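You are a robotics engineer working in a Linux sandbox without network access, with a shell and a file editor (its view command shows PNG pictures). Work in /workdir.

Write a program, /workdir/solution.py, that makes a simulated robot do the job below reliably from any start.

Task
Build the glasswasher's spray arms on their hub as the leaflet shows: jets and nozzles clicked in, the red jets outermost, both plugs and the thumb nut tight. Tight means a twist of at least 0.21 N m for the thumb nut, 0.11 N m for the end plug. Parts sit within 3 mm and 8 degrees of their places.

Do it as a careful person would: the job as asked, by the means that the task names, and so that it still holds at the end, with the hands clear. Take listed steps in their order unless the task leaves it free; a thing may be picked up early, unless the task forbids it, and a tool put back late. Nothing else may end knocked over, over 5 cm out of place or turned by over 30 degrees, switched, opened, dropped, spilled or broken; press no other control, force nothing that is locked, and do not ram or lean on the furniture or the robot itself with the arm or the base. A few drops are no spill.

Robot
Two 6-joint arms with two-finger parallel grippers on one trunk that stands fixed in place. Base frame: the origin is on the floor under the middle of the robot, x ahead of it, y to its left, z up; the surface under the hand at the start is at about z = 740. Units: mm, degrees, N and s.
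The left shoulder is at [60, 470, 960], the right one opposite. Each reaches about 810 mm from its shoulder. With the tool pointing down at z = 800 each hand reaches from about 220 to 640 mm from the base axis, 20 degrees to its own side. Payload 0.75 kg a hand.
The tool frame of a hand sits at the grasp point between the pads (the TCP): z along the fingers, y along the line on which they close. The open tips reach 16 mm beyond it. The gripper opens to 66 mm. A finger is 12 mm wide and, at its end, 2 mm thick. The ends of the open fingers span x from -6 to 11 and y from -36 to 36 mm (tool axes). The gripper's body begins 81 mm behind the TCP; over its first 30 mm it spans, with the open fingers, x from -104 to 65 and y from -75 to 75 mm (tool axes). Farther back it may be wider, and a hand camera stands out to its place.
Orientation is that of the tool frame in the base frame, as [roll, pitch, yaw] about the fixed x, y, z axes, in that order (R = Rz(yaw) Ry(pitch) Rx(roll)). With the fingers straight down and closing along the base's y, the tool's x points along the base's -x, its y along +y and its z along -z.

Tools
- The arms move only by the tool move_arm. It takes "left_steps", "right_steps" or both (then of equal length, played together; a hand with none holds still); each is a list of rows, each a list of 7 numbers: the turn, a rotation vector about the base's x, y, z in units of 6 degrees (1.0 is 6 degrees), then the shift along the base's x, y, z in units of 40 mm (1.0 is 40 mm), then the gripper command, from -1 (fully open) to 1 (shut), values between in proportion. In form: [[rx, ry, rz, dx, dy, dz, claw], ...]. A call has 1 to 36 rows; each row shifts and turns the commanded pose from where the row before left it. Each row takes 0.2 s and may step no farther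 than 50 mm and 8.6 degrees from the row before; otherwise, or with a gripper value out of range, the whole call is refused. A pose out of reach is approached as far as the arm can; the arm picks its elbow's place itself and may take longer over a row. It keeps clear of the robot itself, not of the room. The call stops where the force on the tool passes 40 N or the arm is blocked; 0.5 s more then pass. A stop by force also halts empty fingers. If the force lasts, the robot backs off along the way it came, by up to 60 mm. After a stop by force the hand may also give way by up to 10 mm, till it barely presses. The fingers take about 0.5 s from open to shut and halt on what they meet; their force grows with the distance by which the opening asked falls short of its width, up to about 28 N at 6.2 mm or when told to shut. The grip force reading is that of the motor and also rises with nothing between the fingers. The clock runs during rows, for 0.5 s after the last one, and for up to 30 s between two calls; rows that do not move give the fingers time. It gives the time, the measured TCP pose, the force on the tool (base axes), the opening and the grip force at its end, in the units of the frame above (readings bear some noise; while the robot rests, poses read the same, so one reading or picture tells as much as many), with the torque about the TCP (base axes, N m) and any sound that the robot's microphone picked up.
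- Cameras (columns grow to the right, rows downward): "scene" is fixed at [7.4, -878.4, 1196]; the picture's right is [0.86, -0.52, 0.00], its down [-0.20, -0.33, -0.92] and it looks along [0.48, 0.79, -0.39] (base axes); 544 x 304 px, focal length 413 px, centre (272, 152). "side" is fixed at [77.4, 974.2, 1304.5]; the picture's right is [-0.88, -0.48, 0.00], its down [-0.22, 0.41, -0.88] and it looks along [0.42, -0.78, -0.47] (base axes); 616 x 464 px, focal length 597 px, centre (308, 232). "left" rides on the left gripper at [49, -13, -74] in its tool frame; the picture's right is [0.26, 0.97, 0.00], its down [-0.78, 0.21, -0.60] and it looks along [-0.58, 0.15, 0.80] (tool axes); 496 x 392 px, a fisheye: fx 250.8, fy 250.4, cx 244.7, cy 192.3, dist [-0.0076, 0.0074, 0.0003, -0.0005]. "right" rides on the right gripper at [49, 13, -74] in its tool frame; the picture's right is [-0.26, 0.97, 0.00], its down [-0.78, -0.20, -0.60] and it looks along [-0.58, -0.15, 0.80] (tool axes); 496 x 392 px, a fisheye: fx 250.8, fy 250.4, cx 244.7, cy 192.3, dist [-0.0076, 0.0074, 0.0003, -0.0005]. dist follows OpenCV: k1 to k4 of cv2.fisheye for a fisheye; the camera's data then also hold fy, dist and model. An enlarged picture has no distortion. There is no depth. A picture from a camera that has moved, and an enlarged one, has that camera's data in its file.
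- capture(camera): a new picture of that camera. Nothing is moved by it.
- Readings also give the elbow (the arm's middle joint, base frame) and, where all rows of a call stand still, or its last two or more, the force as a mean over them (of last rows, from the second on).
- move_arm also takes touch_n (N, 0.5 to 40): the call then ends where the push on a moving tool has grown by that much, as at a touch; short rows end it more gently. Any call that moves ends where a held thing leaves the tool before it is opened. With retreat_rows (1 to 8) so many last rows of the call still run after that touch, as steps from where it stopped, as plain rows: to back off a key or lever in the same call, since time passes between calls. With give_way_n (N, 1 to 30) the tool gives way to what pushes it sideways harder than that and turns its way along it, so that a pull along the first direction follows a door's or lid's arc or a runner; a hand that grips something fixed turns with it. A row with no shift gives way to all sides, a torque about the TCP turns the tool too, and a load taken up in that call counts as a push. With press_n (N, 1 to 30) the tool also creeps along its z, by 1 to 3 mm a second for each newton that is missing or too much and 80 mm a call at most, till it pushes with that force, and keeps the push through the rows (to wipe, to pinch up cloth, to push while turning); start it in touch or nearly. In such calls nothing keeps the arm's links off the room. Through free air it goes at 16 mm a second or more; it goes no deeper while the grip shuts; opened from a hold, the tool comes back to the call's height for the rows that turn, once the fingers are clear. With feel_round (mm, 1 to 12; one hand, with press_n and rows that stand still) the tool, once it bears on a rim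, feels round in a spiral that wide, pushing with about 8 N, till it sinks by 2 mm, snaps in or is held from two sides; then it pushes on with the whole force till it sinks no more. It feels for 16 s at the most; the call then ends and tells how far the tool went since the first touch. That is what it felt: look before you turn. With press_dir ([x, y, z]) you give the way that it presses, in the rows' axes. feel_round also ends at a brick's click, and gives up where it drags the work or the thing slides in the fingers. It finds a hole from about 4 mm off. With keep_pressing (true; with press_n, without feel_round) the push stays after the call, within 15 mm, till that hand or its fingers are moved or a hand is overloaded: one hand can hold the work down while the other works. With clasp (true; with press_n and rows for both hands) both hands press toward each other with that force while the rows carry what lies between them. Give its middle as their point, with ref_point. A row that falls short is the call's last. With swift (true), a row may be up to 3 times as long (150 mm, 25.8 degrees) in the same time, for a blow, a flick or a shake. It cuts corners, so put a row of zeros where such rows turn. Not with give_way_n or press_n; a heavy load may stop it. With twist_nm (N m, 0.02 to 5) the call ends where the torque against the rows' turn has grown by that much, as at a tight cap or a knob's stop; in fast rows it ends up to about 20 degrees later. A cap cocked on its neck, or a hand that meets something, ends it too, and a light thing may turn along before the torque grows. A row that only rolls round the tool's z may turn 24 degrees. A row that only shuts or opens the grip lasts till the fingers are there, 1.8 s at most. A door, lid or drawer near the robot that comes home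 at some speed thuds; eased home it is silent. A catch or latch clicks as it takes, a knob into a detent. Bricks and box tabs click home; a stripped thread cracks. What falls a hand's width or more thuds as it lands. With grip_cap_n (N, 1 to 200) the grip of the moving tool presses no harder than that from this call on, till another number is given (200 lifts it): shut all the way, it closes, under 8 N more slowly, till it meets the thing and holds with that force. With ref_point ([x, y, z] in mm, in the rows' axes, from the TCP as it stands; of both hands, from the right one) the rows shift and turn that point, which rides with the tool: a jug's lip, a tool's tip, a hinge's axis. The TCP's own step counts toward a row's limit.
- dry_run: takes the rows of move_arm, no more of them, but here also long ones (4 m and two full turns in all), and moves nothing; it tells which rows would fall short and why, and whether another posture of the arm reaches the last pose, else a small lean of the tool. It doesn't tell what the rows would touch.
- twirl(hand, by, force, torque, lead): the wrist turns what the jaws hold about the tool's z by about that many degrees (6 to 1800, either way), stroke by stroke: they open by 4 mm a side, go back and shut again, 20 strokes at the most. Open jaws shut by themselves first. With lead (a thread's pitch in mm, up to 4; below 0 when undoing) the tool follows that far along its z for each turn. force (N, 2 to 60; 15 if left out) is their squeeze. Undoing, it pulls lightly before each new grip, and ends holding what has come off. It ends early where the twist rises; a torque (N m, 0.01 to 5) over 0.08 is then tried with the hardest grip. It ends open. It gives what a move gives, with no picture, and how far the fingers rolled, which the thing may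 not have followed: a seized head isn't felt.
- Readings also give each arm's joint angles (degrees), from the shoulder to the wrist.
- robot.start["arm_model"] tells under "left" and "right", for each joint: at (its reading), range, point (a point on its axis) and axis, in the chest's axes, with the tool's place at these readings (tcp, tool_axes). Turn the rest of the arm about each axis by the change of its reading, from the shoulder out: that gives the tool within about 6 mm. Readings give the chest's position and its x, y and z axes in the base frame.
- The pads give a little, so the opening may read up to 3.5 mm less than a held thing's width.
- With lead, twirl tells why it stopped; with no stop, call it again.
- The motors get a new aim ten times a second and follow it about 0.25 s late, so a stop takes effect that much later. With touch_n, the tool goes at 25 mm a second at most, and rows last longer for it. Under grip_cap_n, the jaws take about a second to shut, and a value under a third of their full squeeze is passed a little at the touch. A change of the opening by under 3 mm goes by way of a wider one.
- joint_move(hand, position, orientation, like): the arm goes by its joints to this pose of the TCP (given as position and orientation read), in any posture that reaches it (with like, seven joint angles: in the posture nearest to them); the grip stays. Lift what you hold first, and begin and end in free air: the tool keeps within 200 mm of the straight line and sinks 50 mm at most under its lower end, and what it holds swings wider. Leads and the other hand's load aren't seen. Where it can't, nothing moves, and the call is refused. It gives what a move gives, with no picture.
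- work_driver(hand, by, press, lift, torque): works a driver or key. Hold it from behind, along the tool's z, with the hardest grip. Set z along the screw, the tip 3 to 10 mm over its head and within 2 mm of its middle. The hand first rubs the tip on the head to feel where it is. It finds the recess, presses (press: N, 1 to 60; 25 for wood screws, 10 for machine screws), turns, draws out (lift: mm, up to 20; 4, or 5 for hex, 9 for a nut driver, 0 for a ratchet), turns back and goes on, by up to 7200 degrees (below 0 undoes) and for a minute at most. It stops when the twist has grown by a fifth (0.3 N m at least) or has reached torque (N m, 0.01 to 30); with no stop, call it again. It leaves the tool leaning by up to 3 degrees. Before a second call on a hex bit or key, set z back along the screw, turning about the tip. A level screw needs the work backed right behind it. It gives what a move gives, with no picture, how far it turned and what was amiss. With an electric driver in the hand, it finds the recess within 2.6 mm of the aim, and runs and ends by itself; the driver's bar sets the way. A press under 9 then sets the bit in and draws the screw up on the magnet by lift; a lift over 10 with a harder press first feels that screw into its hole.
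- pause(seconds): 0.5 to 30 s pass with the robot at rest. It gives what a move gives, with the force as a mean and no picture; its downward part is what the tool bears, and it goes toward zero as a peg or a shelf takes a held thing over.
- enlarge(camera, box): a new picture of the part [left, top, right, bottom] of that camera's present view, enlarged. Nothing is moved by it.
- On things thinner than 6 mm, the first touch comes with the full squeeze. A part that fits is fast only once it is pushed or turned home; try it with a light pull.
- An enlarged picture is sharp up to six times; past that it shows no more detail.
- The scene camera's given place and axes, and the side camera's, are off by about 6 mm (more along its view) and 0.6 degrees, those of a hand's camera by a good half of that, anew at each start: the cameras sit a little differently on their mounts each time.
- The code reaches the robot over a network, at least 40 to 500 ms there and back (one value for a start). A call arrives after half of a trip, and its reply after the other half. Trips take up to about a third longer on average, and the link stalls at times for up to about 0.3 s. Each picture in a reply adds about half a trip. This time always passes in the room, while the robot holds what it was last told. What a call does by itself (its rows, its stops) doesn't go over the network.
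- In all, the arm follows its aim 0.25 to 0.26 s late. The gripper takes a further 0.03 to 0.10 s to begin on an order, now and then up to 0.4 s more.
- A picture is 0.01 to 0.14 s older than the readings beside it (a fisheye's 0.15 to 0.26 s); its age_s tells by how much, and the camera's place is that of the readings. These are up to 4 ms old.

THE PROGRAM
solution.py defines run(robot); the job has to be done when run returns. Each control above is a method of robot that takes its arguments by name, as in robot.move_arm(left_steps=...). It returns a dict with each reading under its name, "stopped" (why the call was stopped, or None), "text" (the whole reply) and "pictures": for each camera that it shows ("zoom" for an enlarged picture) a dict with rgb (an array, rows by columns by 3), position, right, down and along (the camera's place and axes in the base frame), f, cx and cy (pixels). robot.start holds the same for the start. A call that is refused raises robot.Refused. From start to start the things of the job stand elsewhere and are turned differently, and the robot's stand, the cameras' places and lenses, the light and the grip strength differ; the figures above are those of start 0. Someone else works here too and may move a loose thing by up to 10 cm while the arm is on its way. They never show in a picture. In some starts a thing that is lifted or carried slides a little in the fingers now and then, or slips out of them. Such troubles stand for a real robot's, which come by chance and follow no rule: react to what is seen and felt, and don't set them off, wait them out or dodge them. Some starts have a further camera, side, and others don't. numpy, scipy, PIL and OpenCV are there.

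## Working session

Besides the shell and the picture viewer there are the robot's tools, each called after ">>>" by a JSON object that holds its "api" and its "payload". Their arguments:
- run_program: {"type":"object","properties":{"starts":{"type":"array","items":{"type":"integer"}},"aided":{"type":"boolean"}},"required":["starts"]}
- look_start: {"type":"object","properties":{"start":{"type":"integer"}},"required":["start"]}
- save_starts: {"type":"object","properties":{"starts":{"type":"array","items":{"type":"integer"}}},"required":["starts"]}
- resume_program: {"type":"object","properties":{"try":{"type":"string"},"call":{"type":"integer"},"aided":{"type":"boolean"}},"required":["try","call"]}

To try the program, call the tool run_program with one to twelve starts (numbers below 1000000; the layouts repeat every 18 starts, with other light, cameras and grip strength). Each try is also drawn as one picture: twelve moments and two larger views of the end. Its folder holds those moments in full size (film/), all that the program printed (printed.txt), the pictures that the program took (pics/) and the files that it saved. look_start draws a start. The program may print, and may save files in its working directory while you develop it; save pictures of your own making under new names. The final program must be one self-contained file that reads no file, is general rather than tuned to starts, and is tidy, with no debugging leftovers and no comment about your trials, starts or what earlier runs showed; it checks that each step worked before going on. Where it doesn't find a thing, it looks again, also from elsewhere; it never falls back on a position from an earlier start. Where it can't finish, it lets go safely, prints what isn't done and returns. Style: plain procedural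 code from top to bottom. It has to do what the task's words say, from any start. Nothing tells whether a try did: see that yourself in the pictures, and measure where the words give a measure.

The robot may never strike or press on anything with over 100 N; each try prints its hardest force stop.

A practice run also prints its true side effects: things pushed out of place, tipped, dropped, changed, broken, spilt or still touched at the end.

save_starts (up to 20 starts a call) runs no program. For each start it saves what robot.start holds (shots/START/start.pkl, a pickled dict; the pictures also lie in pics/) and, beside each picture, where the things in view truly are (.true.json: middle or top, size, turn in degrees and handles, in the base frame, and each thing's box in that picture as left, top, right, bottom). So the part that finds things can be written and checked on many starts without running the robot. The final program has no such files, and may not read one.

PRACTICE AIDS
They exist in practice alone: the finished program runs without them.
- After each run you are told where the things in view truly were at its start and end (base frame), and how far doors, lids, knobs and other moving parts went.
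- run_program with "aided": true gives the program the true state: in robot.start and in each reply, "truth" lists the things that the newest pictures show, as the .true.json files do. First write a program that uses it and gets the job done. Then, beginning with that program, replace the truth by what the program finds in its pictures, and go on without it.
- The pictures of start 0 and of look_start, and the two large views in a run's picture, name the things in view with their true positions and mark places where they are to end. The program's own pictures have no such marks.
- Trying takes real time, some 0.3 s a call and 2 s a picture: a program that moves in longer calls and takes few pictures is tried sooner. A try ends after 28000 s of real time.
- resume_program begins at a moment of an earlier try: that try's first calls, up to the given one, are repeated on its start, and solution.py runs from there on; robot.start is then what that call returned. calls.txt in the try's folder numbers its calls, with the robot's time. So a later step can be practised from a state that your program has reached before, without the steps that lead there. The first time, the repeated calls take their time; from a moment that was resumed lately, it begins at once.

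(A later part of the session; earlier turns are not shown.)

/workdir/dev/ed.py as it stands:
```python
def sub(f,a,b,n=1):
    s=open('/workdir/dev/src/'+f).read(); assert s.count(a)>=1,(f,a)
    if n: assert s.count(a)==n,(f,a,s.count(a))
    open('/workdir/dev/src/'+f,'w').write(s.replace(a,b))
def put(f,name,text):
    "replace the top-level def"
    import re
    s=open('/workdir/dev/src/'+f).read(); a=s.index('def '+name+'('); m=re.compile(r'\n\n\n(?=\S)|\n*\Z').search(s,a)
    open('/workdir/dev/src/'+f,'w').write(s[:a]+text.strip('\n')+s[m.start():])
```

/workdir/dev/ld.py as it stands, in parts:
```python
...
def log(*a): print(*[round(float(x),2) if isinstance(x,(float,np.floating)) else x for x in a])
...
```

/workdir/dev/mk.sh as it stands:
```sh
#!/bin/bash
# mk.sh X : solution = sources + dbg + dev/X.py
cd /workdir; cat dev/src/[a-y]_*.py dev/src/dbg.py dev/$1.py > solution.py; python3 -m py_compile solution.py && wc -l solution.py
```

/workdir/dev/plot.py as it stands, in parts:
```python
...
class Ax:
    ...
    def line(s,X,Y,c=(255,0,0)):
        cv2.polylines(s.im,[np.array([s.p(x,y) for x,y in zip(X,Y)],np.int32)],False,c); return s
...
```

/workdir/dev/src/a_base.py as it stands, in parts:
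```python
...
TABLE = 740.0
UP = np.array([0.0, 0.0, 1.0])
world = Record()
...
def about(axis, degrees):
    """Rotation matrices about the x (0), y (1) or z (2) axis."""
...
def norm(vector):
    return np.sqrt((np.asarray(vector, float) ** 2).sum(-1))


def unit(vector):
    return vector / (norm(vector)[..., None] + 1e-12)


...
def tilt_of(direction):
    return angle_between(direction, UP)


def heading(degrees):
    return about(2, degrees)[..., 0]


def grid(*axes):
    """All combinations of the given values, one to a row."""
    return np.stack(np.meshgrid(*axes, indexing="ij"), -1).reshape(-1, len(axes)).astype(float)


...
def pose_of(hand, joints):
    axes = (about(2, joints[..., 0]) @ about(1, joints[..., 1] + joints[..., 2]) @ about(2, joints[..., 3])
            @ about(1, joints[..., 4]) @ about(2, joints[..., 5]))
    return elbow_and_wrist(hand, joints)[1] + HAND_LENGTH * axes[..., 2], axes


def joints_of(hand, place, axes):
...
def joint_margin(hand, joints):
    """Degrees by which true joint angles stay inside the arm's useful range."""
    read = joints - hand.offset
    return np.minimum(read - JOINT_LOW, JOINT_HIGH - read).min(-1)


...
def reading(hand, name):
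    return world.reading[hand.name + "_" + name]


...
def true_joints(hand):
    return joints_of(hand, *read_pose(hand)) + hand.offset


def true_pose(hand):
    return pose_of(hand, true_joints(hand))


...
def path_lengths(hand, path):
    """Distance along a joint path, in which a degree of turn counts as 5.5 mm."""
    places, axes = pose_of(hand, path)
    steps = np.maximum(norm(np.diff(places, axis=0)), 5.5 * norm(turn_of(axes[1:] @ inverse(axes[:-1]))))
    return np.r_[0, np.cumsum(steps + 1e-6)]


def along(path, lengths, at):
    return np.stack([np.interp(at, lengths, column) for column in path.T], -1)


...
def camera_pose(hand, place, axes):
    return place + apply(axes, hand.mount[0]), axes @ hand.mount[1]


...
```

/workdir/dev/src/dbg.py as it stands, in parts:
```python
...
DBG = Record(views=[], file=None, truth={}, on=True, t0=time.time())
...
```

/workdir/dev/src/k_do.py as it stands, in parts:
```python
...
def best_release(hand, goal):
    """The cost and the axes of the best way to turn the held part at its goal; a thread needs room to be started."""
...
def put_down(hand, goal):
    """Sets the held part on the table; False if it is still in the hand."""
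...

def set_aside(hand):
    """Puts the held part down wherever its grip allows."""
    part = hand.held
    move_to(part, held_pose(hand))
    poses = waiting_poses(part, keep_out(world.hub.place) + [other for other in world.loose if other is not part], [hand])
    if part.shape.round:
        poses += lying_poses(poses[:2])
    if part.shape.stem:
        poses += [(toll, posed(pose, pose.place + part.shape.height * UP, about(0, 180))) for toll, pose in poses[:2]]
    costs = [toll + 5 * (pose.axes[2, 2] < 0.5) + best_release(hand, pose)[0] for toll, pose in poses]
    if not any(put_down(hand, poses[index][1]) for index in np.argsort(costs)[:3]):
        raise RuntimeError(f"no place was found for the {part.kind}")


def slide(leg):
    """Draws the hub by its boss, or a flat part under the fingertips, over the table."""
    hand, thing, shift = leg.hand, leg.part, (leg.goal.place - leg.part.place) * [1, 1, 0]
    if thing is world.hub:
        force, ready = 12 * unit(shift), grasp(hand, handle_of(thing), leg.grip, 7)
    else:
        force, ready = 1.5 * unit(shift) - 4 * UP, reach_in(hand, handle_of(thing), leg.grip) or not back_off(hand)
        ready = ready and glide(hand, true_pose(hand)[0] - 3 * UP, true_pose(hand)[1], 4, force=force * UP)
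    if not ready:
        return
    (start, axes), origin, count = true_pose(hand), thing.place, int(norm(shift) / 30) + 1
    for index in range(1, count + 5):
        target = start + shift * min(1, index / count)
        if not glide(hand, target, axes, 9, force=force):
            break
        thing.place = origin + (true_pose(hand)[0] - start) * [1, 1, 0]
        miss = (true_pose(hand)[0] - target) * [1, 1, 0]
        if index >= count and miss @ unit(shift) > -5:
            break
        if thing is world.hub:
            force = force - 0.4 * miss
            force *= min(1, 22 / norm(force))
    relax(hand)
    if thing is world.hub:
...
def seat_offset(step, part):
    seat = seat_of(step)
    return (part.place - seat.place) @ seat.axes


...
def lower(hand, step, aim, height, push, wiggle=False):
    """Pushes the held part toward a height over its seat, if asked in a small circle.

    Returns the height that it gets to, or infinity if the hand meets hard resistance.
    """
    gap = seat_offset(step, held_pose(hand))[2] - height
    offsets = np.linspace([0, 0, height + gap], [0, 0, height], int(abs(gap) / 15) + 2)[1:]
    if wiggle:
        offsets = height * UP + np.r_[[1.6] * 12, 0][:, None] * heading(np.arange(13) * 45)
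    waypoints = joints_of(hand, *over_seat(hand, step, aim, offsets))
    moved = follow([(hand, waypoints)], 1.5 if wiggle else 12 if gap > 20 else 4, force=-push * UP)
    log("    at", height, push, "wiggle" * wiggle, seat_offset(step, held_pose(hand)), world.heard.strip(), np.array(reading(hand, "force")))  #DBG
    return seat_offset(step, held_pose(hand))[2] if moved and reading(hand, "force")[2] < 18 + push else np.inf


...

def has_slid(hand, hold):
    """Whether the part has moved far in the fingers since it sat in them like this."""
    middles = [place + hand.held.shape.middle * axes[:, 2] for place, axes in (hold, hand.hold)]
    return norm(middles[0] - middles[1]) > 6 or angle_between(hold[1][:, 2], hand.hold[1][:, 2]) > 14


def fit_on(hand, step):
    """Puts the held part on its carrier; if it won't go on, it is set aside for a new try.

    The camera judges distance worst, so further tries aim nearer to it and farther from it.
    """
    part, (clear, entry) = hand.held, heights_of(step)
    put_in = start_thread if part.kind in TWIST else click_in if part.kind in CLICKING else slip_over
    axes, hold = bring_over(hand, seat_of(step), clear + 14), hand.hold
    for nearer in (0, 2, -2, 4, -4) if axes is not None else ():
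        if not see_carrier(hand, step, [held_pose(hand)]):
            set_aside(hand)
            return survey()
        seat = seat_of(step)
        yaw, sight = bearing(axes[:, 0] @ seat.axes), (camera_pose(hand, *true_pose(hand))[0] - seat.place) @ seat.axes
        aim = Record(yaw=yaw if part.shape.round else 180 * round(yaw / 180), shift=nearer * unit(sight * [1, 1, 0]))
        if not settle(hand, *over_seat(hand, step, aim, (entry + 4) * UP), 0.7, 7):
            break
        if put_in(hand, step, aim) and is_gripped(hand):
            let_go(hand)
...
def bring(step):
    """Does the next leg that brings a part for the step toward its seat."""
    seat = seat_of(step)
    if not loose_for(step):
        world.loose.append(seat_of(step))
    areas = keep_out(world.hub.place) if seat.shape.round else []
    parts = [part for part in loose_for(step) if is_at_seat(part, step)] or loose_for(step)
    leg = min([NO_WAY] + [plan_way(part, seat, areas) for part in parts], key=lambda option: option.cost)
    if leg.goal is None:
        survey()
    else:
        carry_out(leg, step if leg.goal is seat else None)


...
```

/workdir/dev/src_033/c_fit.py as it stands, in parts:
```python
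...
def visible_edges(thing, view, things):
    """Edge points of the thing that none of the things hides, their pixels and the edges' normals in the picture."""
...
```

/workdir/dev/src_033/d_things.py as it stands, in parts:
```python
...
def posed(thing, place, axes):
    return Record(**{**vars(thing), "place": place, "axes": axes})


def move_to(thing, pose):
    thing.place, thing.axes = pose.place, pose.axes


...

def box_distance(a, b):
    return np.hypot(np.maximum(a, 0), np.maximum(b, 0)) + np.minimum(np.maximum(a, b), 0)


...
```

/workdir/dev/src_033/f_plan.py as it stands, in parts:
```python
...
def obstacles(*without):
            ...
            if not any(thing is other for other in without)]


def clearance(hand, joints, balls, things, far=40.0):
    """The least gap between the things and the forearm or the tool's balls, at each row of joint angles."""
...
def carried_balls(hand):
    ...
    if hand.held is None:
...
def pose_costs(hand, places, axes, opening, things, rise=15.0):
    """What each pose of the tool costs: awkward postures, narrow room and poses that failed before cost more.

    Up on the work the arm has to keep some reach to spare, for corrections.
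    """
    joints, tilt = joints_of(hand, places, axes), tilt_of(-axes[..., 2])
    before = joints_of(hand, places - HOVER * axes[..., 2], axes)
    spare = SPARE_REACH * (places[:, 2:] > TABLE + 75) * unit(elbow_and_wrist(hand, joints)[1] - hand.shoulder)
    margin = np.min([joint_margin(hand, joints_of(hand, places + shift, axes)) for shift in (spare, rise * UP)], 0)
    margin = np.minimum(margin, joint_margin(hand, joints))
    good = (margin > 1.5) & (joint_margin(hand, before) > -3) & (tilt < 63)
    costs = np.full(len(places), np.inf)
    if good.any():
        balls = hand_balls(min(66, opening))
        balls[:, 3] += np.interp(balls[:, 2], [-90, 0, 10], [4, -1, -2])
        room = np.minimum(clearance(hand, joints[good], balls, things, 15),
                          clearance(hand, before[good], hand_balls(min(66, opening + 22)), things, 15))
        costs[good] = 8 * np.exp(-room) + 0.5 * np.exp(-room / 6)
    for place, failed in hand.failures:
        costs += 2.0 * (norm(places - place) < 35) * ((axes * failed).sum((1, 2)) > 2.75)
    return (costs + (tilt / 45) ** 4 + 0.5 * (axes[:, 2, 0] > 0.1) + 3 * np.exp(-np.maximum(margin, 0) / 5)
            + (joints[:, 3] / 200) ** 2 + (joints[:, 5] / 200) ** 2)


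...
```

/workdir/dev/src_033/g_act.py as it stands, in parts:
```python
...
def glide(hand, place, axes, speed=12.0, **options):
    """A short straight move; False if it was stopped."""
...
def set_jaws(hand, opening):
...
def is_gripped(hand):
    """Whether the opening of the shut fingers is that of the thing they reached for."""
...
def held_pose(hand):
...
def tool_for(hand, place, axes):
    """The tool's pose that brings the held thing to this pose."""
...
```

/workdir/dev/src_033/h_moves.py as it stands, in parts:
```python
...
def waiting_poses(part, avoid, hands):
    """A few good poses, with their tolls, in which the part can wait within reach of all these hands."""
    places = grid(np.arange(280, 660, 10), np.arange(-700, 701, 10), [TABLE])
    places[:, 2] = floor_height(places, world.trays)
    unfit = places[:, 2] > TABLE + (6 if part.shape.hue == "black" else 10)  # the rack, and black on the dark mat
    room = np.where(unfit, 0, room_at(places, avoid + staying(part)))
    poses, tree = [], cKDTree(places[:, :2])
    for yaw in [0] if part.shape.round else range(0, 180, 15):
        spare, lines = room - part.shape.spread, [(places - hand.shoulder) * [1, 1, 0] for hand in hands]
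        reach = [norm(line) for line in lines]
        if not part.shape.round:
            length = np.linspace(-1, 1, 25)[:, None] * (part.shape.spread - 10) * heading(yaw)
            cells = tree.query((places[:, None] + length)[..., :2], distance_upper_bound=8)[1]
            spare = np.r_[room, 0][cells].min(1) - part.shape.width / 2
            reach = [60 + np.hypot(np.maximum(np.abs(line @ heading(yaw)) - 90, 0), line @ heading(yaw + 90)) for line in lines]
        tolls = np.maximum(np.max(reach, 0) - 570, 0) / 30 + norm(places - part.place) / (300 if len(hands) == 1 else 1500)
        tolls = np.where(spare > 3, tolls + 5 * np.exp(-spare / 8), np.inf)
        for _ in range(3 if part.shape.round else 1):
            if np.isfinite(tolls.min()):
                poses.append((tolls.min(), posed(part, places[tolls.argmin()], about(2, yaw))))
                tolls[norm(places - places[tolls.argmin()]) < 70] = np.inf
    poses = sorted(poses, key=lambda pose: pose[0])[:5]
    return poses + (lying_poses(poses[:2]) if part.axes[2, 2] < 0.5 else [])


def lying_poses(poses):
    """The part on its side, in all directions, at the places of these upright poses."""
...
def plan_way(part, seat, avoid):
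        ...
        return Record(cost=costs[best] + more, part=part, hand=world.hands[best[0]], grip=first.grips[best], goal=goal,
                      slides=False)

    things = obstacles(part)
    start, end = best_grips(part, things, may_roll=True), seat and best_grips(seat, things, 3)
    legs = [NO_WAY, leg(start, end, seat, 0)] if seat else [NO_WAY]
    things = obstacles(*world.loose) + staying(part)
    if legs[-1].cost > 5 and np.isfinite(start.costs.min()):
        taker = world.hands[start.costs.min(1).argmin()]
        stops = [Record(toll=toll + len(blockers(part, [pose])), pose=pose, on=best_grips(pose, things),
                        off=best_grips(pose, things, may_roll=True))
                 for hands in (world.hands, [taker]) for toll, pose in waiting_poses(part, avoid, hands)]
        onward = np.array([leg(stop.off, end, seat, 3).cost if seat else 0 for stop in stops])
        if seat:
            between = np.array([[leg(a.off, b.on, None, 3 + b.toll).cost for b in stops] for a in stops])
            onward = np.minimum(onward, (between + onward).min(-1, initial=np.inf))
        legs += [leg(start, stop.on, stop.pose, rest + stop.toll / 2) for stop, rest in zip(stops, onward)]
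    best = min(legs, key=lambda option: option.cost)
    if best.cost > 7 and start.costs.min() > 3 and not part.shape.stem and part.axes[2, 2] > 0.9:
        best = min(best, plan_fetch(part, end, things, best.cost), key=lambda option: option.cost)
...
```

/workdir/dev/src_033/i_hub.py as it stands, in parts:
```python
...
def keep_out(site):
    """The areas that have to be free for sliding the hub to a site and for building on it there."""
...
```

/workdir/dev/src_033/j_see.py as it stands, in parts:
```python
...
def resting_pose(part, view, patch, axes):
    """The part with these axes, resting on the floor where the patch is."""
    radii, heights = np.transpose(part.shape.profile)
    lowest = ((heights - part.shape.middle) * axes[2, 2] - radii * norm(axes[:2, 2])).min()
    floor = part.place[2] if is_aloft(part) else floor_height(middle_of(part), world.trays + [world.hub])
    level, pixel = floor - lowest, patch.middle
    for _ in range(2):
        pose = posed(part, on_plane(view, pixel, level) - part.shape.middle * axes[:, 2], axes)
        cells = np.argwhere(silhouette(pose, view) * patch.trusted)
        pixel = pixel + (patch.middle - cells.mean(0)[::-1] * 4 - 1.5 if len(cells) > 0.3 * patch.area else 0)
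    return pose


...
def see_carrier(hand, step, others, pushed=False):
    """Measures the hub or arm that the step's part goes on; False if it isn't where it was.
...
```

```bash
cd /workdir/dev; cat > /tmp/e1.py <<'E'
exec(open('/workdir/dev/ed.py').read())
# A
sub('k_do.py','''    areas = keep_out(world.hub.place) if seat.shape.round else []
''','''    areas = keep_out(world.hub.place)
''')
sub('h_moves.py','''                 for hands in (world.hands, [taker]) for toll, pose in waiting_poses(part, avoid, hands)]''',
'''                 for hands in (world.hands, [taker]) for toll, pose in waiting_poses(part, shunned, hands)]''')
sub('h_moves.py','''        taker = world.hands[start.costs.min(1).argmin()]
''','''        taker, shunned = world.hands[start.costs.min(1).argmin()], [] if seat and not part.shape.round else avoid
''')
# B
put('f_plan.py','route','''
def detour(hand, start, goal):
    """A short path of joint angles to the goal that rises over, or draws back from, whatever is in the way."""
    length = path_lengths(hand, np.linspace(start, goal, 12))[-1]
    count = int(np.clip(length / 18, 3, 70))
    nodes = grid(np.arange(count), np.arange(20), np.arange(3))
    joints = (start + nodes[:, :1] / (count - 1) * (goal - start) + nodes[:, 1:2] * [0, -1.8, 0, 0, 1.8, 0]
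              + nodes[:, 2:] * [0, -7.0, 14, 0, -7, 0])
    joints[:, 4] = np.clip(joints[:, 4], min(start[4], goal[4], 16), max(start[4], goal[4], 116))
    gaps = clearance(hand, joints, carried_balls(hand), obstacles(hand.held))
    toll = 1 + ((40 - gaps) / 13) ** 4 + 1e4 * (joint_margin(hand, joints) < -4)
    a, b = cKDTree(nodes).query_pairs(1.8, output_type="ndarray").T
    lengths = norm((nodes[a] - nodes[b]) * [length / count + 1, 15, 45]) * (toll[a] + toll[b])
    before = dijkstra(coo_matrix((lengths, (a, b)), shape=(len(nodes),) * 2), False, 0, True)[1]
    chain = [(count - 1) * 60]
    while chain[-1]:
        chain.append(before[chain[-1]])
    path = joints[chain[::-1]]
    padded = np.vstack([2 * path[0] - path[:0:-1], path, 2 * path[-1] - path[-2::-1]])
    return gaussian_filter1d(padded, 1.0, axis=0)[len(path):2 * len(path) - 1]


def crowding(hand, path):
    """How far and for how long a path of joint angles comes too close to things or to the joints' limits."""
    lengths = path_lengths(hand, path)
    joints = along(path, lengths, np.arange(0, lengths[-1], 6))
    gaps = clearance(hand, joints, carried_balls(hand), obstacles(hand.held), 5)
    return (np.maximum(5 - gaps, 0) ** 2).sum() + (np.minimum(joint_margin(hand, joints) + 3, 0) ** 2).sum()


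def way_out(hand, joints):
    """The freest straight way from a pose: backward, upward or aside."""
    place, axes = pose_of(hand, joints)
    ways = unit(np.vstack([-axes[:, 2], UP - axes[:, 2], UP, 0.2 * UP + heading(np.arange(0, 360, 45))]))
    return min(joints_of(hand, place + np.linspace(0, 90, 7)[:, None] * ways[:, None], axes),
               key=lambda path: crowding(hand, path))


def route(hand, goal):
    """The joint angles that lead to the goal; a narrow place at either end is left or entered in a straight line."""
    start = true_joints(hand)
    paths = [np.vstack([start, detour(hand, start, goal)])]
    if crowding(hand, paths[0]) > 25:
        paths += [np.vstack([first, detour(hand, first[-1], last[-1]), last[::-1]])
                  for first in (start[None], way_out(hand, start)) for last in (goal[None], way_out(hand, goal))]
        log("route tight", np.array([crowding(hand, path) for path in paths]))  #DBG
    return min(paths, key=lambda path: crowding(hand, path))[1:]
''')
# C
put('h_moves.py','lying_poses','''
def tipped_poses(poses, tilt):
    """The part tipped over by so many degrees, in all directions, at the places of these upright poses."""
    sides = about(2, np.arange(0, 360, 45 if tilt < 180 else 360)) @ about(1, tilt)
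    return [(toll, posed(pose, pose.place - lowest_point(pose, axes) * UP - pose.shape.middle * axes[:, 2], axes))
            for toll, pose in poses for axes in sides]
''')
sub('h_moves.py','lying_poses(poses[:2]) if part.axes[2, 2] < 0.5 else []','tipped_poses(poses[:2], 90) if part.axes[2, 2] < 0.5 and part.shape.small else []')
sub('d_things.py','''def box_distance(a, b):''','''def lowest_point(part, axes):
    """The height of a small part's lowest point over its middle, when it has these axes."""
    radii, heights = np.transpose(part.shape.profile)
    return ((heights - part.shape.middle) * axes[2, 2] - radii * norm(axes[:2, 2])).min()


def box_distance(a, b):''')
sub('j_see.py','''    radii, heights = np.transpose(part.shape.profile)
    lowest = ((heights - part.shape.middle) * axes[2, 2] - radii * norm(axes[:2, 2])).min()
''','')
sub('j_see.py','floor - lowest, patch.middle','floor - lowest_point(part, axes), patch.middle')
put('k_do.py','set_aside','''
def set_aside(hand):
    """Puts the held part down wherever, and whichever way up, its grip allows."""
    part = hand.held
    for _ in range(5):
        move_to(part, held_pose(hand))
        poses = waiting_poses(part, keep_out(world.hub.place) + [other for other in world.loose if other is not part], [hand])
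        for tilt in (25, 90, 180) if part.shape.small else ():
            poses += tipped_poses(poses[:2], tilt)
        releases = [(toll + min(tilt_of(pose.axes[:, 2]) / 6, 5), *best_release(hand, pose), pose) for toll, pose in poses]
        if not releases:
            break
        *_, axes, goal = min(releases, key=lambda release: release[0] + release[1])
        log("  aside", goal.place, tilt_of(goal.axes[:, 2]), _)  #DBG
        if put_down(hand, goal):
            return
        hand.failures.append(tool_for(hand, goal.place, axes))
    raise RuntimeError(f"no place was found for the {part.kind}")
''')
# D
sub('k_do.py','''        if not glide(hand, target, axes, 9, force=force):
            break
''','''        if not glide(hand, target, axes, 9, force=force) or thing is world.hub and not is_gripped(hand):
            break
''')
sub('k_do.py','''    if thing is world.hub:
        set_jaws(hand, 54)''','''    if thing is world.hub and is_gripped(hand):
        set_jaws(hand, 54)''')
# E
sub('k_do.py','''def has_slid(hand, hold):''','''def vantage(hand):
    """A place beside the present one from which the camera sees most of the hub past the held part."""
    place, axes = true_pose(hand)
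    places = place + 100 * heading(np.arange(0, 360, 20))
    costs = pose_costs(hand, places, np.tile(axes, (len(places), 1, 1)), hand.span + 6, obstacles(hand.held))
    for index, there in enumerate(places):
        view = Record(hand=hand, lens=hand.lens, opening=hand.span)
        view.place, view.axes = camera_pose(hand, there, axes)
        held = posed(hand.held, there + axes @ hand.hold[0], axes @ hand.hold[1])
        seen = visible_edges(world.hub, view, [world.hub, held])[0]
        costs[index] -= np.sqrt(np.bincount(np.digitize(seen[:, 2] - TABLE, [11, 55, 131]))).sum() / 4
    log("  vantage", costs)  #DBG
    return places[costs.argmin()]


def find_carrier(hand, step):
    """Measures what the held part goes on; the screen would hide the hub, so it is taken aside for that."""
    (place, axes), hides = true_pose(hand), hand.held.kind == "scrap screen"
    if hides:
        glide(hand, vantage(hand), axes, 25, rest=2)
    found = see_carrier(hand, step, [held_pose(hand)])
    if hides:
        glide(hand, place, axes, 25)
    return found


def has_slid(hand, hold):''')
sub('k_do.py','''        if not see_carrier(hand, step, [held_pose(hand)]):
            set_aside(hand)''','''        if not find_carrier(hand, step):
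            set_aside(hand)''')
# F
sub('f_plan.py','''    joints, tilt = joints_of(hand, places, axes), tilt_of(-axes[..., 2])
''','''    joints, tilt, aloft = joints_of(hand, places, axes), tilt_of(-axes[..., 2]), places[:, 2] > TABLE + 75
''')
sub('f_plan.py','SPARE_REACH * (places[:, 2:] > TABLE + 75) *','SPARE_REACH * aloft[:, None] *')
sub('f_plan.py','''            + (joints[:, 3] / 200) ** 2 + (joints[:, 5] / 200) ** 2)''','''            + aloft * (np.maximum(30 - joints[:, 2], 0) / 4) ** 2 + (joints[:, 3] / 200) ** 2 + (joints[:, 5] / 200) ** 2)''')
sub('k_do.py','''    return seat_offset(step, held_pose(hand))[2] if moved and reading(hand, "force")[2] < 18 + push else np.inf''',
'''    force = reading(hand, "force")
    return seat_offset(step, held_pose(hand))[2] if moved and force[2] < 18 + push and norm(force[:2]) < 16 else np.inf''')
E
python3 /tmp/e1.py && ./mk.sh y1; cat t_plan.py; cat ld.py; sed -n 1,5p src/d_things.py >/dev/null; grep -n "SCREEN =" -A2 src/d_things.py
```

```text
2462 solution.py
exec(open('dev/ld.py').read())
L=log
def nm(leg): return (f"{leg.hand.name[0]}{'S' if leg.slides else ''}{leg.grip[0]:.0f}{'+' if leg.grip[1] else ''}{'r' if leg.grip[3] else ''}" if hasattr(leg,'hand') else '')+f":{leg.cost:.0f}"
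for s in map(int,sys.argv[1].split(',')):
    load(f'sv{s}'); cached_survey(s); t0=time.time(); log=lambda *a:0; site=choose_site(); o=f'{s} {world.hub.place[:2].round()} {bearing(world.hub.axes[:,0]):.0f} -> {site[:2].round()} c{site_costs(site[None])[0]:.1f} '; av=keep_out(site)
    for k in range(10):
        I=in_the_way(av)
        if not I: break
        leg=min((plan_way(part,None,av) for part in I),key=lambda l:l.cost); o+=f'{leg.part.kind[:4] if hasattr(leg,"part") else [p.kind for p in I]}/{nm(leg)} '
        if not np.isfinite(leg.cost): break
        move_to(leg.part,leg.goal)
    while norm(site-world.hub.place)>5:
        b=plan_hub_slide(site); o+=f'| {nm(b)} '
        if not np.isfinite(b.cost): break
        world.hub.place=b.goal.place
    world.hub.place=site; av=keep_out(site); o+='\n    '
    for step in range(len(STEPS)):
      for k in range(6):
        seat=seat_of(step)
        leg,part=min(((plan_way(p,seat,av),p) for p in world.loose if p.kind==seat.kind),key=lambda a:a[0].cost)
        if leg.cost>4.5 or k or leg.goal is not seat: o+=('' if k else f' [{step}]')+nm(leg)
        if not np.isfinite(leg.cost) or leg.goal is seat: break
        move_to(leg.part,leg.goal); o+='>'
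      world.loose=[t for t in world.loose if t is not part]; world.fitted[step]=seat
    print(o,'t%.0f'%(time.time()-t0),flush=True)
# offline loader: exec sources, load a run
import sys,glob,os
sys.path.insert(0,'/workdir/dev'); from v import montage,write
for _f in sorted(glob.glob('/workdir/dev/src/[a-z]_*.py')): exec(compile(open(_f).read(),_f,'exec'))
exec(open('/workdir/dev/src/dbg.py').read())
def log(*a): print(*[round(float(x),2) if isinstance(x,(float,np.floating)) else x for x in a])
def load(run):
    D=pickle.load(open(f'/workdir/runs/{run}/log.pkl','rb'))
    world.hands=[Record(**h,opening=66.,held=None,bias=np.zeros(6),failures=[],span=0.) for h in D['hands']]; world.reading={}
    V=[]
    for d in D['views']:
        v=Record(**d); v.hand=[h for h in world.hands if h.name==d['hand']][0]; v.rgb=cv2.imdecode(np.frombuffer(v.png,np.uint8),1) if 'png' in d else cv2.imread(f'/workdir/runs/{run}/views/{v.number}.png'); V.append(v)
    DBG.extra=D.get('extra')
    return V
def show(V,cols=4,name='o',scale=1):
    M=montage([getattr(v,'im',v.rgb) for v in V],cols,names=[v.number for v in V])
    write(f'/workdir/dev/{name}.png',cv2.resize(M,None,fx=scale,fy=scale,interpolation=cv2.INTER_AREA))
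def draw(view,things,others=(),col=(255,0,255),scale=1):
    im=getattr(view,'im',view.rgb).copy()
    for t in things:
        p,u,n=visible_edges(t,view,[t]+list(others))
        for a in u: cv2.circle(im,tuple(np.round(a*16).astype(int)),14,col,-1,cv2.LINE_AA,4)
    view.im=im
def old(run,cal):
    "pictures of the early experiments as views"
    load(cal); set_calibration(np.load(f'/workdir/runs/{cal}/cal.npy'),[]); V=[]
    for i,e in enumerate(pickle.load(open(f'/workdir/runs/{run}/log.pkl','rb'))['log']):
        p=e['pic']; h=min(world.hands,key=lambda h:norm(p['position']-e['read'][h.name+'_position']))
        axes=camera_axes(p)@h.given_mount[1].T
        v=Record(hand=h,rgb=p['rgb'],lens=lens_of(p),opening=e['read'][h.name+'_opening'],joints=joints_of(h,p['position']-axes@h.given_mount[0],axes),number=i,name=e['name'],truth=e['truth'],pic=p,read=e['read'])
        locate_view(v); V.append(v)
    return V
def survey_of(s):
    V=load(f'sv{s}'); set_calibration(np.load(f'/workdir/runs/sv{s}/cal.npy'),V); return V
def shape_fit(make,x0,views,sd,reaches=(14,10,7,5,4,3,2.5,2),others=lambda x:[]):
    "make(x)->list of things; GN on all parameters with nearest-sample correspondences"
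    from scipy.spatial import cKDTree
    x=np.array(x0,float); sd=np.array(sd,float)
    for v in views: prepare(v)
    for reach in reaches:
        T=make(x); TT=[make(x+0.05*e) for e in np.eye(len(x))]; A=[];G=[];S=[]
        for v in views:
            for k,t in enumerate(T):
                p,u,n=visible_edges(t,v,T)
                if len(p)<5: continue
                g,s=nearest_edges(v,u,n,reach); J=[]
                for T2 in TT:
                    t2=T2[k]; e=np.vstack([outline_seen_from(so,(v.place-t2.place)@t2.axes) for so in t2.shape.solids]); P=t2.place+e[:,:3]@t2.axes.T
                    d,i=cKDTree(P).query(p); tang=e[i,3:]@t2.axes.T; q=P[i]+tang*((p-P[i])*tang).sum(1)[:,None]
                    J.append(((project(v,q)-u)*n).sum(1)/0.05*(d<.3))
                A.append(np.array(J).T);G.append(g);S.append(s)
        A=np.vstack(A);G=np.concatenate(G);S=np.concatenate(S); st=np.zeros(len(x))
        for _ in range(6):
            w=S/(1+((G-A@st)/(0.4*reach))**2)**2; N=A.T@(w[:,None]*A)+np.diag(sd**-2.); st=np.linalg.solve(N,A.T@(w*G)-(x-x0)/sd**2)
        x=x+st
    return x,np.sqrt(np.diag(np.linalg.inv(N)))
def body(solids,place,axes=np.eye(3),reach=250,middle=10): return Record(shape=Record(solids=solids,reach=reach,middle=middle),place=np.array(place,float),axes=axes)
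def truths(V):
    T=[]
    for v in V:
        for t in v.truth or []:
            if not any(t['name']==u['name'] and norm(np.subtract(t['centre'],u['centre']))<12 for u in T): T.append(t)
    return T
def state(run,tag):
    "views of a run with the world of a checkpoint"
    V=load(run); d,_=pickle.load(open(f'/workdir/runs/{run}/cp_{tag}.pkl','rb')); vars(world).update(d)
    for t in world.loose+list(world.fitted.values())+[world.hub]: t.shape=SHAPES[t.kind]; t.turned=getattr(t,'turned',0.); t.looks=getattr(t,'looks',0)
    for h in world.hands: h.failures=getattr(h,'failures',[])
    for v in V: v.hand=[h for h in world.hands if h.name==v.hand.name][0]
    return V
59:SCREEN = [(18.6, 0), (58.4, 0), (58.4, 8.3), (55.25, 8.3), (55.25, 0.5), (23.6, 0.5), (23.6, 26), (18.6, 26)]
60-SHAPES = {
61-    "hub": shape_of([prism(rectangle(200, 140, 2), 0, 10), lathe([(0, 10), (18, 10), (18, 48), (15, 54), (0, 54)], step=2),
```

```bash
cd /workdir; python3 - <<'E'
exec(open('/workdir/dev/ed.py').read())
sub('k_do.py','for tilt in (25, 90, 180) if part.shape.small else ():','for tilt in (25, 90, 180) if part.shape.stem else (25, 90) if part.shape.small else ():')
E
nproc; for g in 0,1,2 3,4,5 6,7,8 9,10,11 12,13,14 15,16,17; do (OMP_NUM_THREADS=1 python3 dev/t_plan.py $g > /tmp/tp_$g.txt 2>&1 &) ; done; sleep 200; cat /tmp/tp_*.txt
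```

```text
2
0 [501. 116.] 77 -> [410. 130.] c1.4 thru/l0:1 | lS45:2 
     [4]r8:4>l15:0 [6]r22:5>l15+:1 [10]r22:5>l8+:0 [15]r0:4>l15+:0 [16]r45+:5 t36
1 [546.  -1.] 89 -> [400.  60.] c1.5 red /r8:0 spac/l15:1 thru/l0:1 | lS45:3 
     [4]r22:7>l30+:2 [6]r15:6>l15+:1 [16]r45+:5 t42
2 [ 558. -206.] 8 -> [ 400. -230.] c1.4 nozz/r8:0 | rS45:2 
     [2]r8:0>l22:7>r15r:1 [11]l15:4>r15:0 [12]l22+:6>r0:1 [17]l8:4>r0:1 t81
12 [500. 145.] 89 -> [390. 150.] c1.5 red /l8:0 blue/l15:0 red /l0:1 | lS45:3 
     [4]r8:5>l8:0 [15]l45+:7 t61
13 [553. 145.] 54 -> [450. 140.] c1.7 blue/l0:1 red /l0:1 nozz/r15:1 | lS45:3 
     [4]r0:6>l15:1 [6]r8:7>l30+:2 [10]r30:8>l30+:3 t40
14 [536.  19.] 4 -> [ 390. -170.] c1.9 blue/r15:0 nozz/r0:0 end /r0:0 blue/r15:0 blue/r8:1 | rS45:4 
     [2]l8:1>l15:7>r8r:2 [10]r45+:7 [12]l-45+:6 t77
15 [451. -50.] 18 -> [390.  90.] c1.9 spac/l0:1 bear/l15+:1 | lS45:3 
     [4]r15:4>l15:0 [6]r8:4>l8+:1 [16]r15:4>l8+:1 t20
16 [ 475. -293.] 62 -> [ 475. -293.] c0.6 red /r0:1 
     [11]l0:4>r15:0 [12]l22+:7>r30+r:2 [16]r52+:11 [17]l15:5>r8:1 t70
3 [451.  24.] 96 -> [420.  60.] c1.1 red /r8:0 | lS45:2 
     [6]r0:4>l15+:0 [15]r45+:5 [18]lS-52:9>l38:2 t20
4 [501.  57.] 88 -> [400. 100.] c1.3 blue/r8:0 nozz/l8:0 thru/l0:0 blue/l8:1 red /l15:1 | lS45:2 
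     [2]l8:0>lS38:6>l15:1 [4]r0:5>l15:0 [6]r0:5>l15+:1 [10]r15:4>l15+:0 [15]r0:4>l15+:0 t101
5 [438. 168.] 92 -> [450. 110.] c1.4 red /l8:0 blue/l22:1 | lS45:2 
     [2]l30:2>l15:0>lS30:6>l15r:2 [6]r8:4>l15+:0 [8]r15:4>l15+:0 [10]r8:4>l8+:0 [15]r0:5>l22+:1 [16]r45+:5 t76
6 [560. 150.] 157 -> [430. 190.] c7.0 | lS45:2 
     [0]r8:1>r15:1>r8:1>r15:5>l30:1 [3]r8:4>l15:0 [4]r45:8>l8:0 [6]r0:4>l15+:1 [8]r8:4>l15+:0 [9]r15:4>l15+:0 [10]r8:4>l15+:1 [15]r15:5>l15+:1 [18]r45+:8>l15:1 t60
7 [571.  48.] 107 -> [400. 100.] c1.5 nozz/r15:0 blue/l8:1 thru/l0:1 spac/l8:1 | lS45:3 
     [6]r0:4>l15+:1 [10]r45+:6 [15]r0:4>l15+:1 t49
8 [503. 171.] 85 -> [360. 170.] c1.5 thum/l8:1 | lS45:3 
     [2]l38:3>r38:2>lS38:5>l15:1 [4]r45:9>l15:1 [6]r8:6>l30+:2 [10]r15:6>l22+:1 [15]r15:4>l15+:1 t64
9 [579.  85.] 178 -> [390. 150.] c2.3 nozz/l8:0 nozz/l8:1 end /l15:1 rins/l0+:1 | lS45:3 
     [5]r0:4>l15+:1 [9]r8:4>l15+:0 [15]r0:4>l15+:1 t81
10 [572. 139.] 130 -> [410. 250.] c1.5 nozz/l8:0 thru/l8:0 spac/l0:1 bear/l15+:1 | lS45:3 
     [0]l8:1>r8:1>r15:1>r15:6>l30:1 [4]r15:4>l8:0 [5]r0:4>l15+:0 [6]r0:4>l8+:1 [8]r15:4>l15+:1 [9]r15:4>l15+:0 [10]r45:7>l15+:1 [14]r0:4>l15+:0 [15]r8:4>l15+:0 [17]r8:4>l8:1 t90
```

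```bash
cd /workdir; sleep 20; cat /tmp/tp_15* /tmp/tp_9* | tail -n 12 | grep -A1 -E "^(17|11) "; dev/mk.sh y1; echo 033_start41/cp_17.pkl > dev/resume.txt; grep CHECKPOINT runs/033_start41/log.txt | tail -n 2
```

```text
17 [ 560. -185.] 109 -> [ 500. -220.] c1.2 blue/r8:0 | rS45:2 
     [2]r8:0>l22:7>r15r:1 [11]l8:3>r8:0 [12]l22+:5>r0:0 [17]l8:5>r15:1 t117
--
11 [569.  53.] 56 -> [410. 110.] c1.5 spac/l0:0 end /r8:0 wash/l8:2 | lS45:3 
     [4]r8:5>l15:1 [6]r0:6>l15+:1 [8]r45+:5 [10]r45:10>l15+:1 t43
2462 solution.py
1164.0 CHECKPOINT 16 call 717
1197.6 CHECKPOINT 17 call 741
```

>>> {"api": "resume_program", "payload": {"try": "033_start41", "call": 741}}

```text
start 41: the program ran to its end; ended at 1477 s after 116 calls; force stops 0; side effects: none; picture: runs/034_start41/film.png
truly, at the start (base frame, mm): spray arm hub middle [435.0, 169.0, 816.0], turned 91.0 degrees; scrap screen middle [555.0, -220.0, 757.0], turned -90.0 degrees; bearing ring middle [620.0, 569.0, 754.0], turned 165.0 degrees; wash arm middle [651.0, 160.0, 751.0], turned -95.0 degrees; spacer sleeve middle [356.0, 326.0, 753.0], turned -36.0 degrees; rinse arm middle [488.0, 507.0, 756.0], turned -90.0 degrees; thrust washer middle [660.0, 495.0, 752.0], turned 118.0 degrees; thumb nut middle [574.0, 45.0, 750.0], turned 148.0 degrees; wash jet middle [583.0, 108.0, 751.0], turned -20.0 degrees; wash jet middle [516.0, -130.0, 755.0], turned 156.0 degrees; wash jet middle [483.0, -355.0, 751.0], turned 109.0 degrees; wash jet middle [304.0, -331.0, 751.0], turned 82.0 degrees; drive jet middle [312.0, 61.0, 751.0], turned 167.0 degrees; drive jet middle [314.0, -212.0, 755.0], turned -41.0 degrees; end plug middle [347.0, -2.0, 756.0], turned 113.0 degrees; end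 plug middle [286.0, -105.0, 756.0], turned 34.0 degrees
truly, at the end (base frame, mm): spray arm hub middle [446.0, 101.0, 816.0], turned 90.0 degrees; scrap screen middle [445.0, 101.0, 766.0], turned -24.0 degrees; bearing ring middle [445.0, 102.0, 801.0], turned 115.0 degrees; wash arm middle [445.0, 102.0, 818.0], turned -92.0 degrees; spacer sleeve middle [445.0, 102.0, 842.0], turned -68.0 degrees; rinse arm middle [445.0, 101.0, 863.0], turned -89.0 degrees; thrust washer middle [445.0, 102.0, 875.0], turned 75.0 degrees; thumb nut middle [446.0, 101.0, 889.0], turned -15.0 degrees; wash jet middle [444.0, 54.0, 831.0], turned -19.0 degrees; wash jet middle [443.0, 22.0, 831.0], turned 172.0 degrees; wash jet middle [447.0, 149.0, 831.0], turned 178.0 degrees; wash jet middle [448.0, 181.0, 831.0], turned 126.0 degrees; drive jet middle [441.0, -10.0, 831.0], turned 159.0 degrees; drive jet middle [449.0, 213.0, 831.0], turned 45.0 degrees; end plug middle [440.0, -60.0, 835.0], turned 111.0 degrees; end plug middle [451.0, 263.0, 835.0], turned 88.0 degrees
ALL DONE
```

```bash
cd /workdir; grep -v glide runs/034_start41/log.txt | cut -c1-170 | head -n 70
```

```text
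1197.6 LEG 18 thumb nut [470.5 260.4 737.7] left [ 30.   0. 120.   0.]  to [450.  102.4 876.4] cost 1.48
1204.5   inspect thumb nut v 0 [470.3 258.4 737.6] d [-0.2 -2.  -0.1] tilt 0.21 sup 0.8 0.87
1209.9   grip 31.4 31.2
1211.4 route tight [3231. 3231. 3131.    0.    0.]
1218.1   held v 1 [0.  1.2 1. ] [ 0.  -2.9 -0. ] sup 0.81 toll 0.0
1218.1   carrier v 2 [449.4 102.2 738.3] d [-0.9 -0.2 -0.1] [-0.1 -0.1  0.1] sup 0.72 104
1223.4     at 3 0  [-0.5 -1.5  7.8]  [-3.   1.2  9.2]
1224.4     at 3 1.5  [-0.5 -1.5  7.8]  [-3.1  1.3 12. ]
1227.9     at 3 1.5 wiggle [-0.5 -1.5  7.8]  [-4.   4.8  6. ]
1227.9   held v 4 [ 0.1  0.1 -0.5] [-0.1  0.6  0. ] sup 0.81 toll 0.0
1227.9   carrier v 5 [449.2 102.3 738.6] d [-0.2  0.1  0.4] [-0.  0.  0.] sup 0.95 21
1227.9     entered? [-0.4 -1.4  7.8] tilt 0.3
1227.9     thread start 90
1235.0        move_arm stopped in row 17 (left hand): the torque grew by the amount asked; the commanded pose is now the measured one {'stopped in row 17 (left hand)': 't
1239.9   carrier v 7 [450.1 102.3 737.5] d [ 0.9  0.  -1.1] [ 0.  -0.   0.2] sup 0.98 57
1239.9   seated? 18 v 9 [-1.6 -0.9  8.3] tilt 0.43 sup 0.77 toll 0.0
1239.9   strokes 1.81 left [   0.    0.   30.    0.    0.    0. -120.    0.]
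1246.9   carrier v 10 [449.3 102.6 737.2] d [-0.7  0.3 -0.3] [ 0.1  0.  -0.1] sup 0.94 135
1246.9   seated? 18 v 12 [-0.4 -0.4  8.3] tilt 0.09 sup 0.78 toll 0.0
1257.5   stroke False False 0.08 -150.09 31.1 [-1.5 -3.  21.9] [ 7.1 -6.5 -0.3]
1272.4   stroke False False 0.09 -150.29 31.1 [-2.4 -4.7 22.6] [ 5.4 -5.5  0.2]
1287.5   stroke False False 0.11 -149.99 31.1 [-1.6 -3.1 22.6] [ 3.8 -4.3  0.1]
1302.4   stroke False False 0.08 -150.09 30.8 [-1.6 -3.  23. ] [ 4.1 -4.4 -0.5]
1317.2   stroke False False 0.1 -150.19 30.8 [-1.4 -3.2 23.1] [ 7.  -5.1  0.4]
1332.0   stroke False False 0.08 -150.29 30.5 [-2.  -3.8 23. ] [ 6.2 -6.4 -0.1]
1346.7   stroke False False 0.07 -150.29 30.8 [-1.9 -3.6 23.4] [ 6.  -6.5  0.9]
1361.5   stroke False False 0.09 -150.29 30.8 [-2.3 -4.2 23.7] [ 3.3 -5.3 -1.1]
1376.3   stroke False False 0.06 -150.19 31.1 [-2.4 -4.4 23.7] [ 6.  -6.6  0.8]
1391.5   stroke False False 0.09 -150.39 30.8 [-2.4 -4.5 23.7] [ 3.9 -5.1 -0.2]
1406.7   stroke False False 0.08 -150.59 30.8 [-2.8 -5.1 23.8] [ 7.  -8.4 -0.5]
1421.9   stroke False False 0.05 -150.59 31.1 [-2.9 -5.1 23.9] [ 5.1 -5.4 -0.1]
1437.1   stroke False False 0.09 -150.49 30.8 [-2.5 -4.4 25.2] [ 3.9 -4.6 -1. ]
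1452.9        move_arm stopped in row 24 (left hand): the torque grew by the amount asked; the commanded pose is now the measured one {'stopped in row 24 (left hand)': 't
1453.7   stroke True False 0.06 -148.49 30.8 [-2.4 -4.8 25.2] [ 3.1 -3.4  0.3]
1464.6     twist 0.36 [-2.3  0.6  0.7]
1466.1     twist 0.44 [ 0.3 -1.6  2.3]
1466.1   stroke False True 0.44 -8.99 31.4 [ 4.4  1.1 22.7] [ 0.3 -1.6  2.3]
1471.4   carrier v 13 [449.3 102.4 737.5] d [-0.1 -0.2  0.3] [ 0.1 -0.  -0. ] sup 0.97 138
1471.4   seated? 18 v 15 [-0.2 -0.3  0.8] tilt 0.5 sup 0.78 toll 0.0
1471.4 CHECKPOINT 18 call 856
1477.1 ALL DONE
1477.1 cpu 4.98 MB 146 wall 1669.59
```

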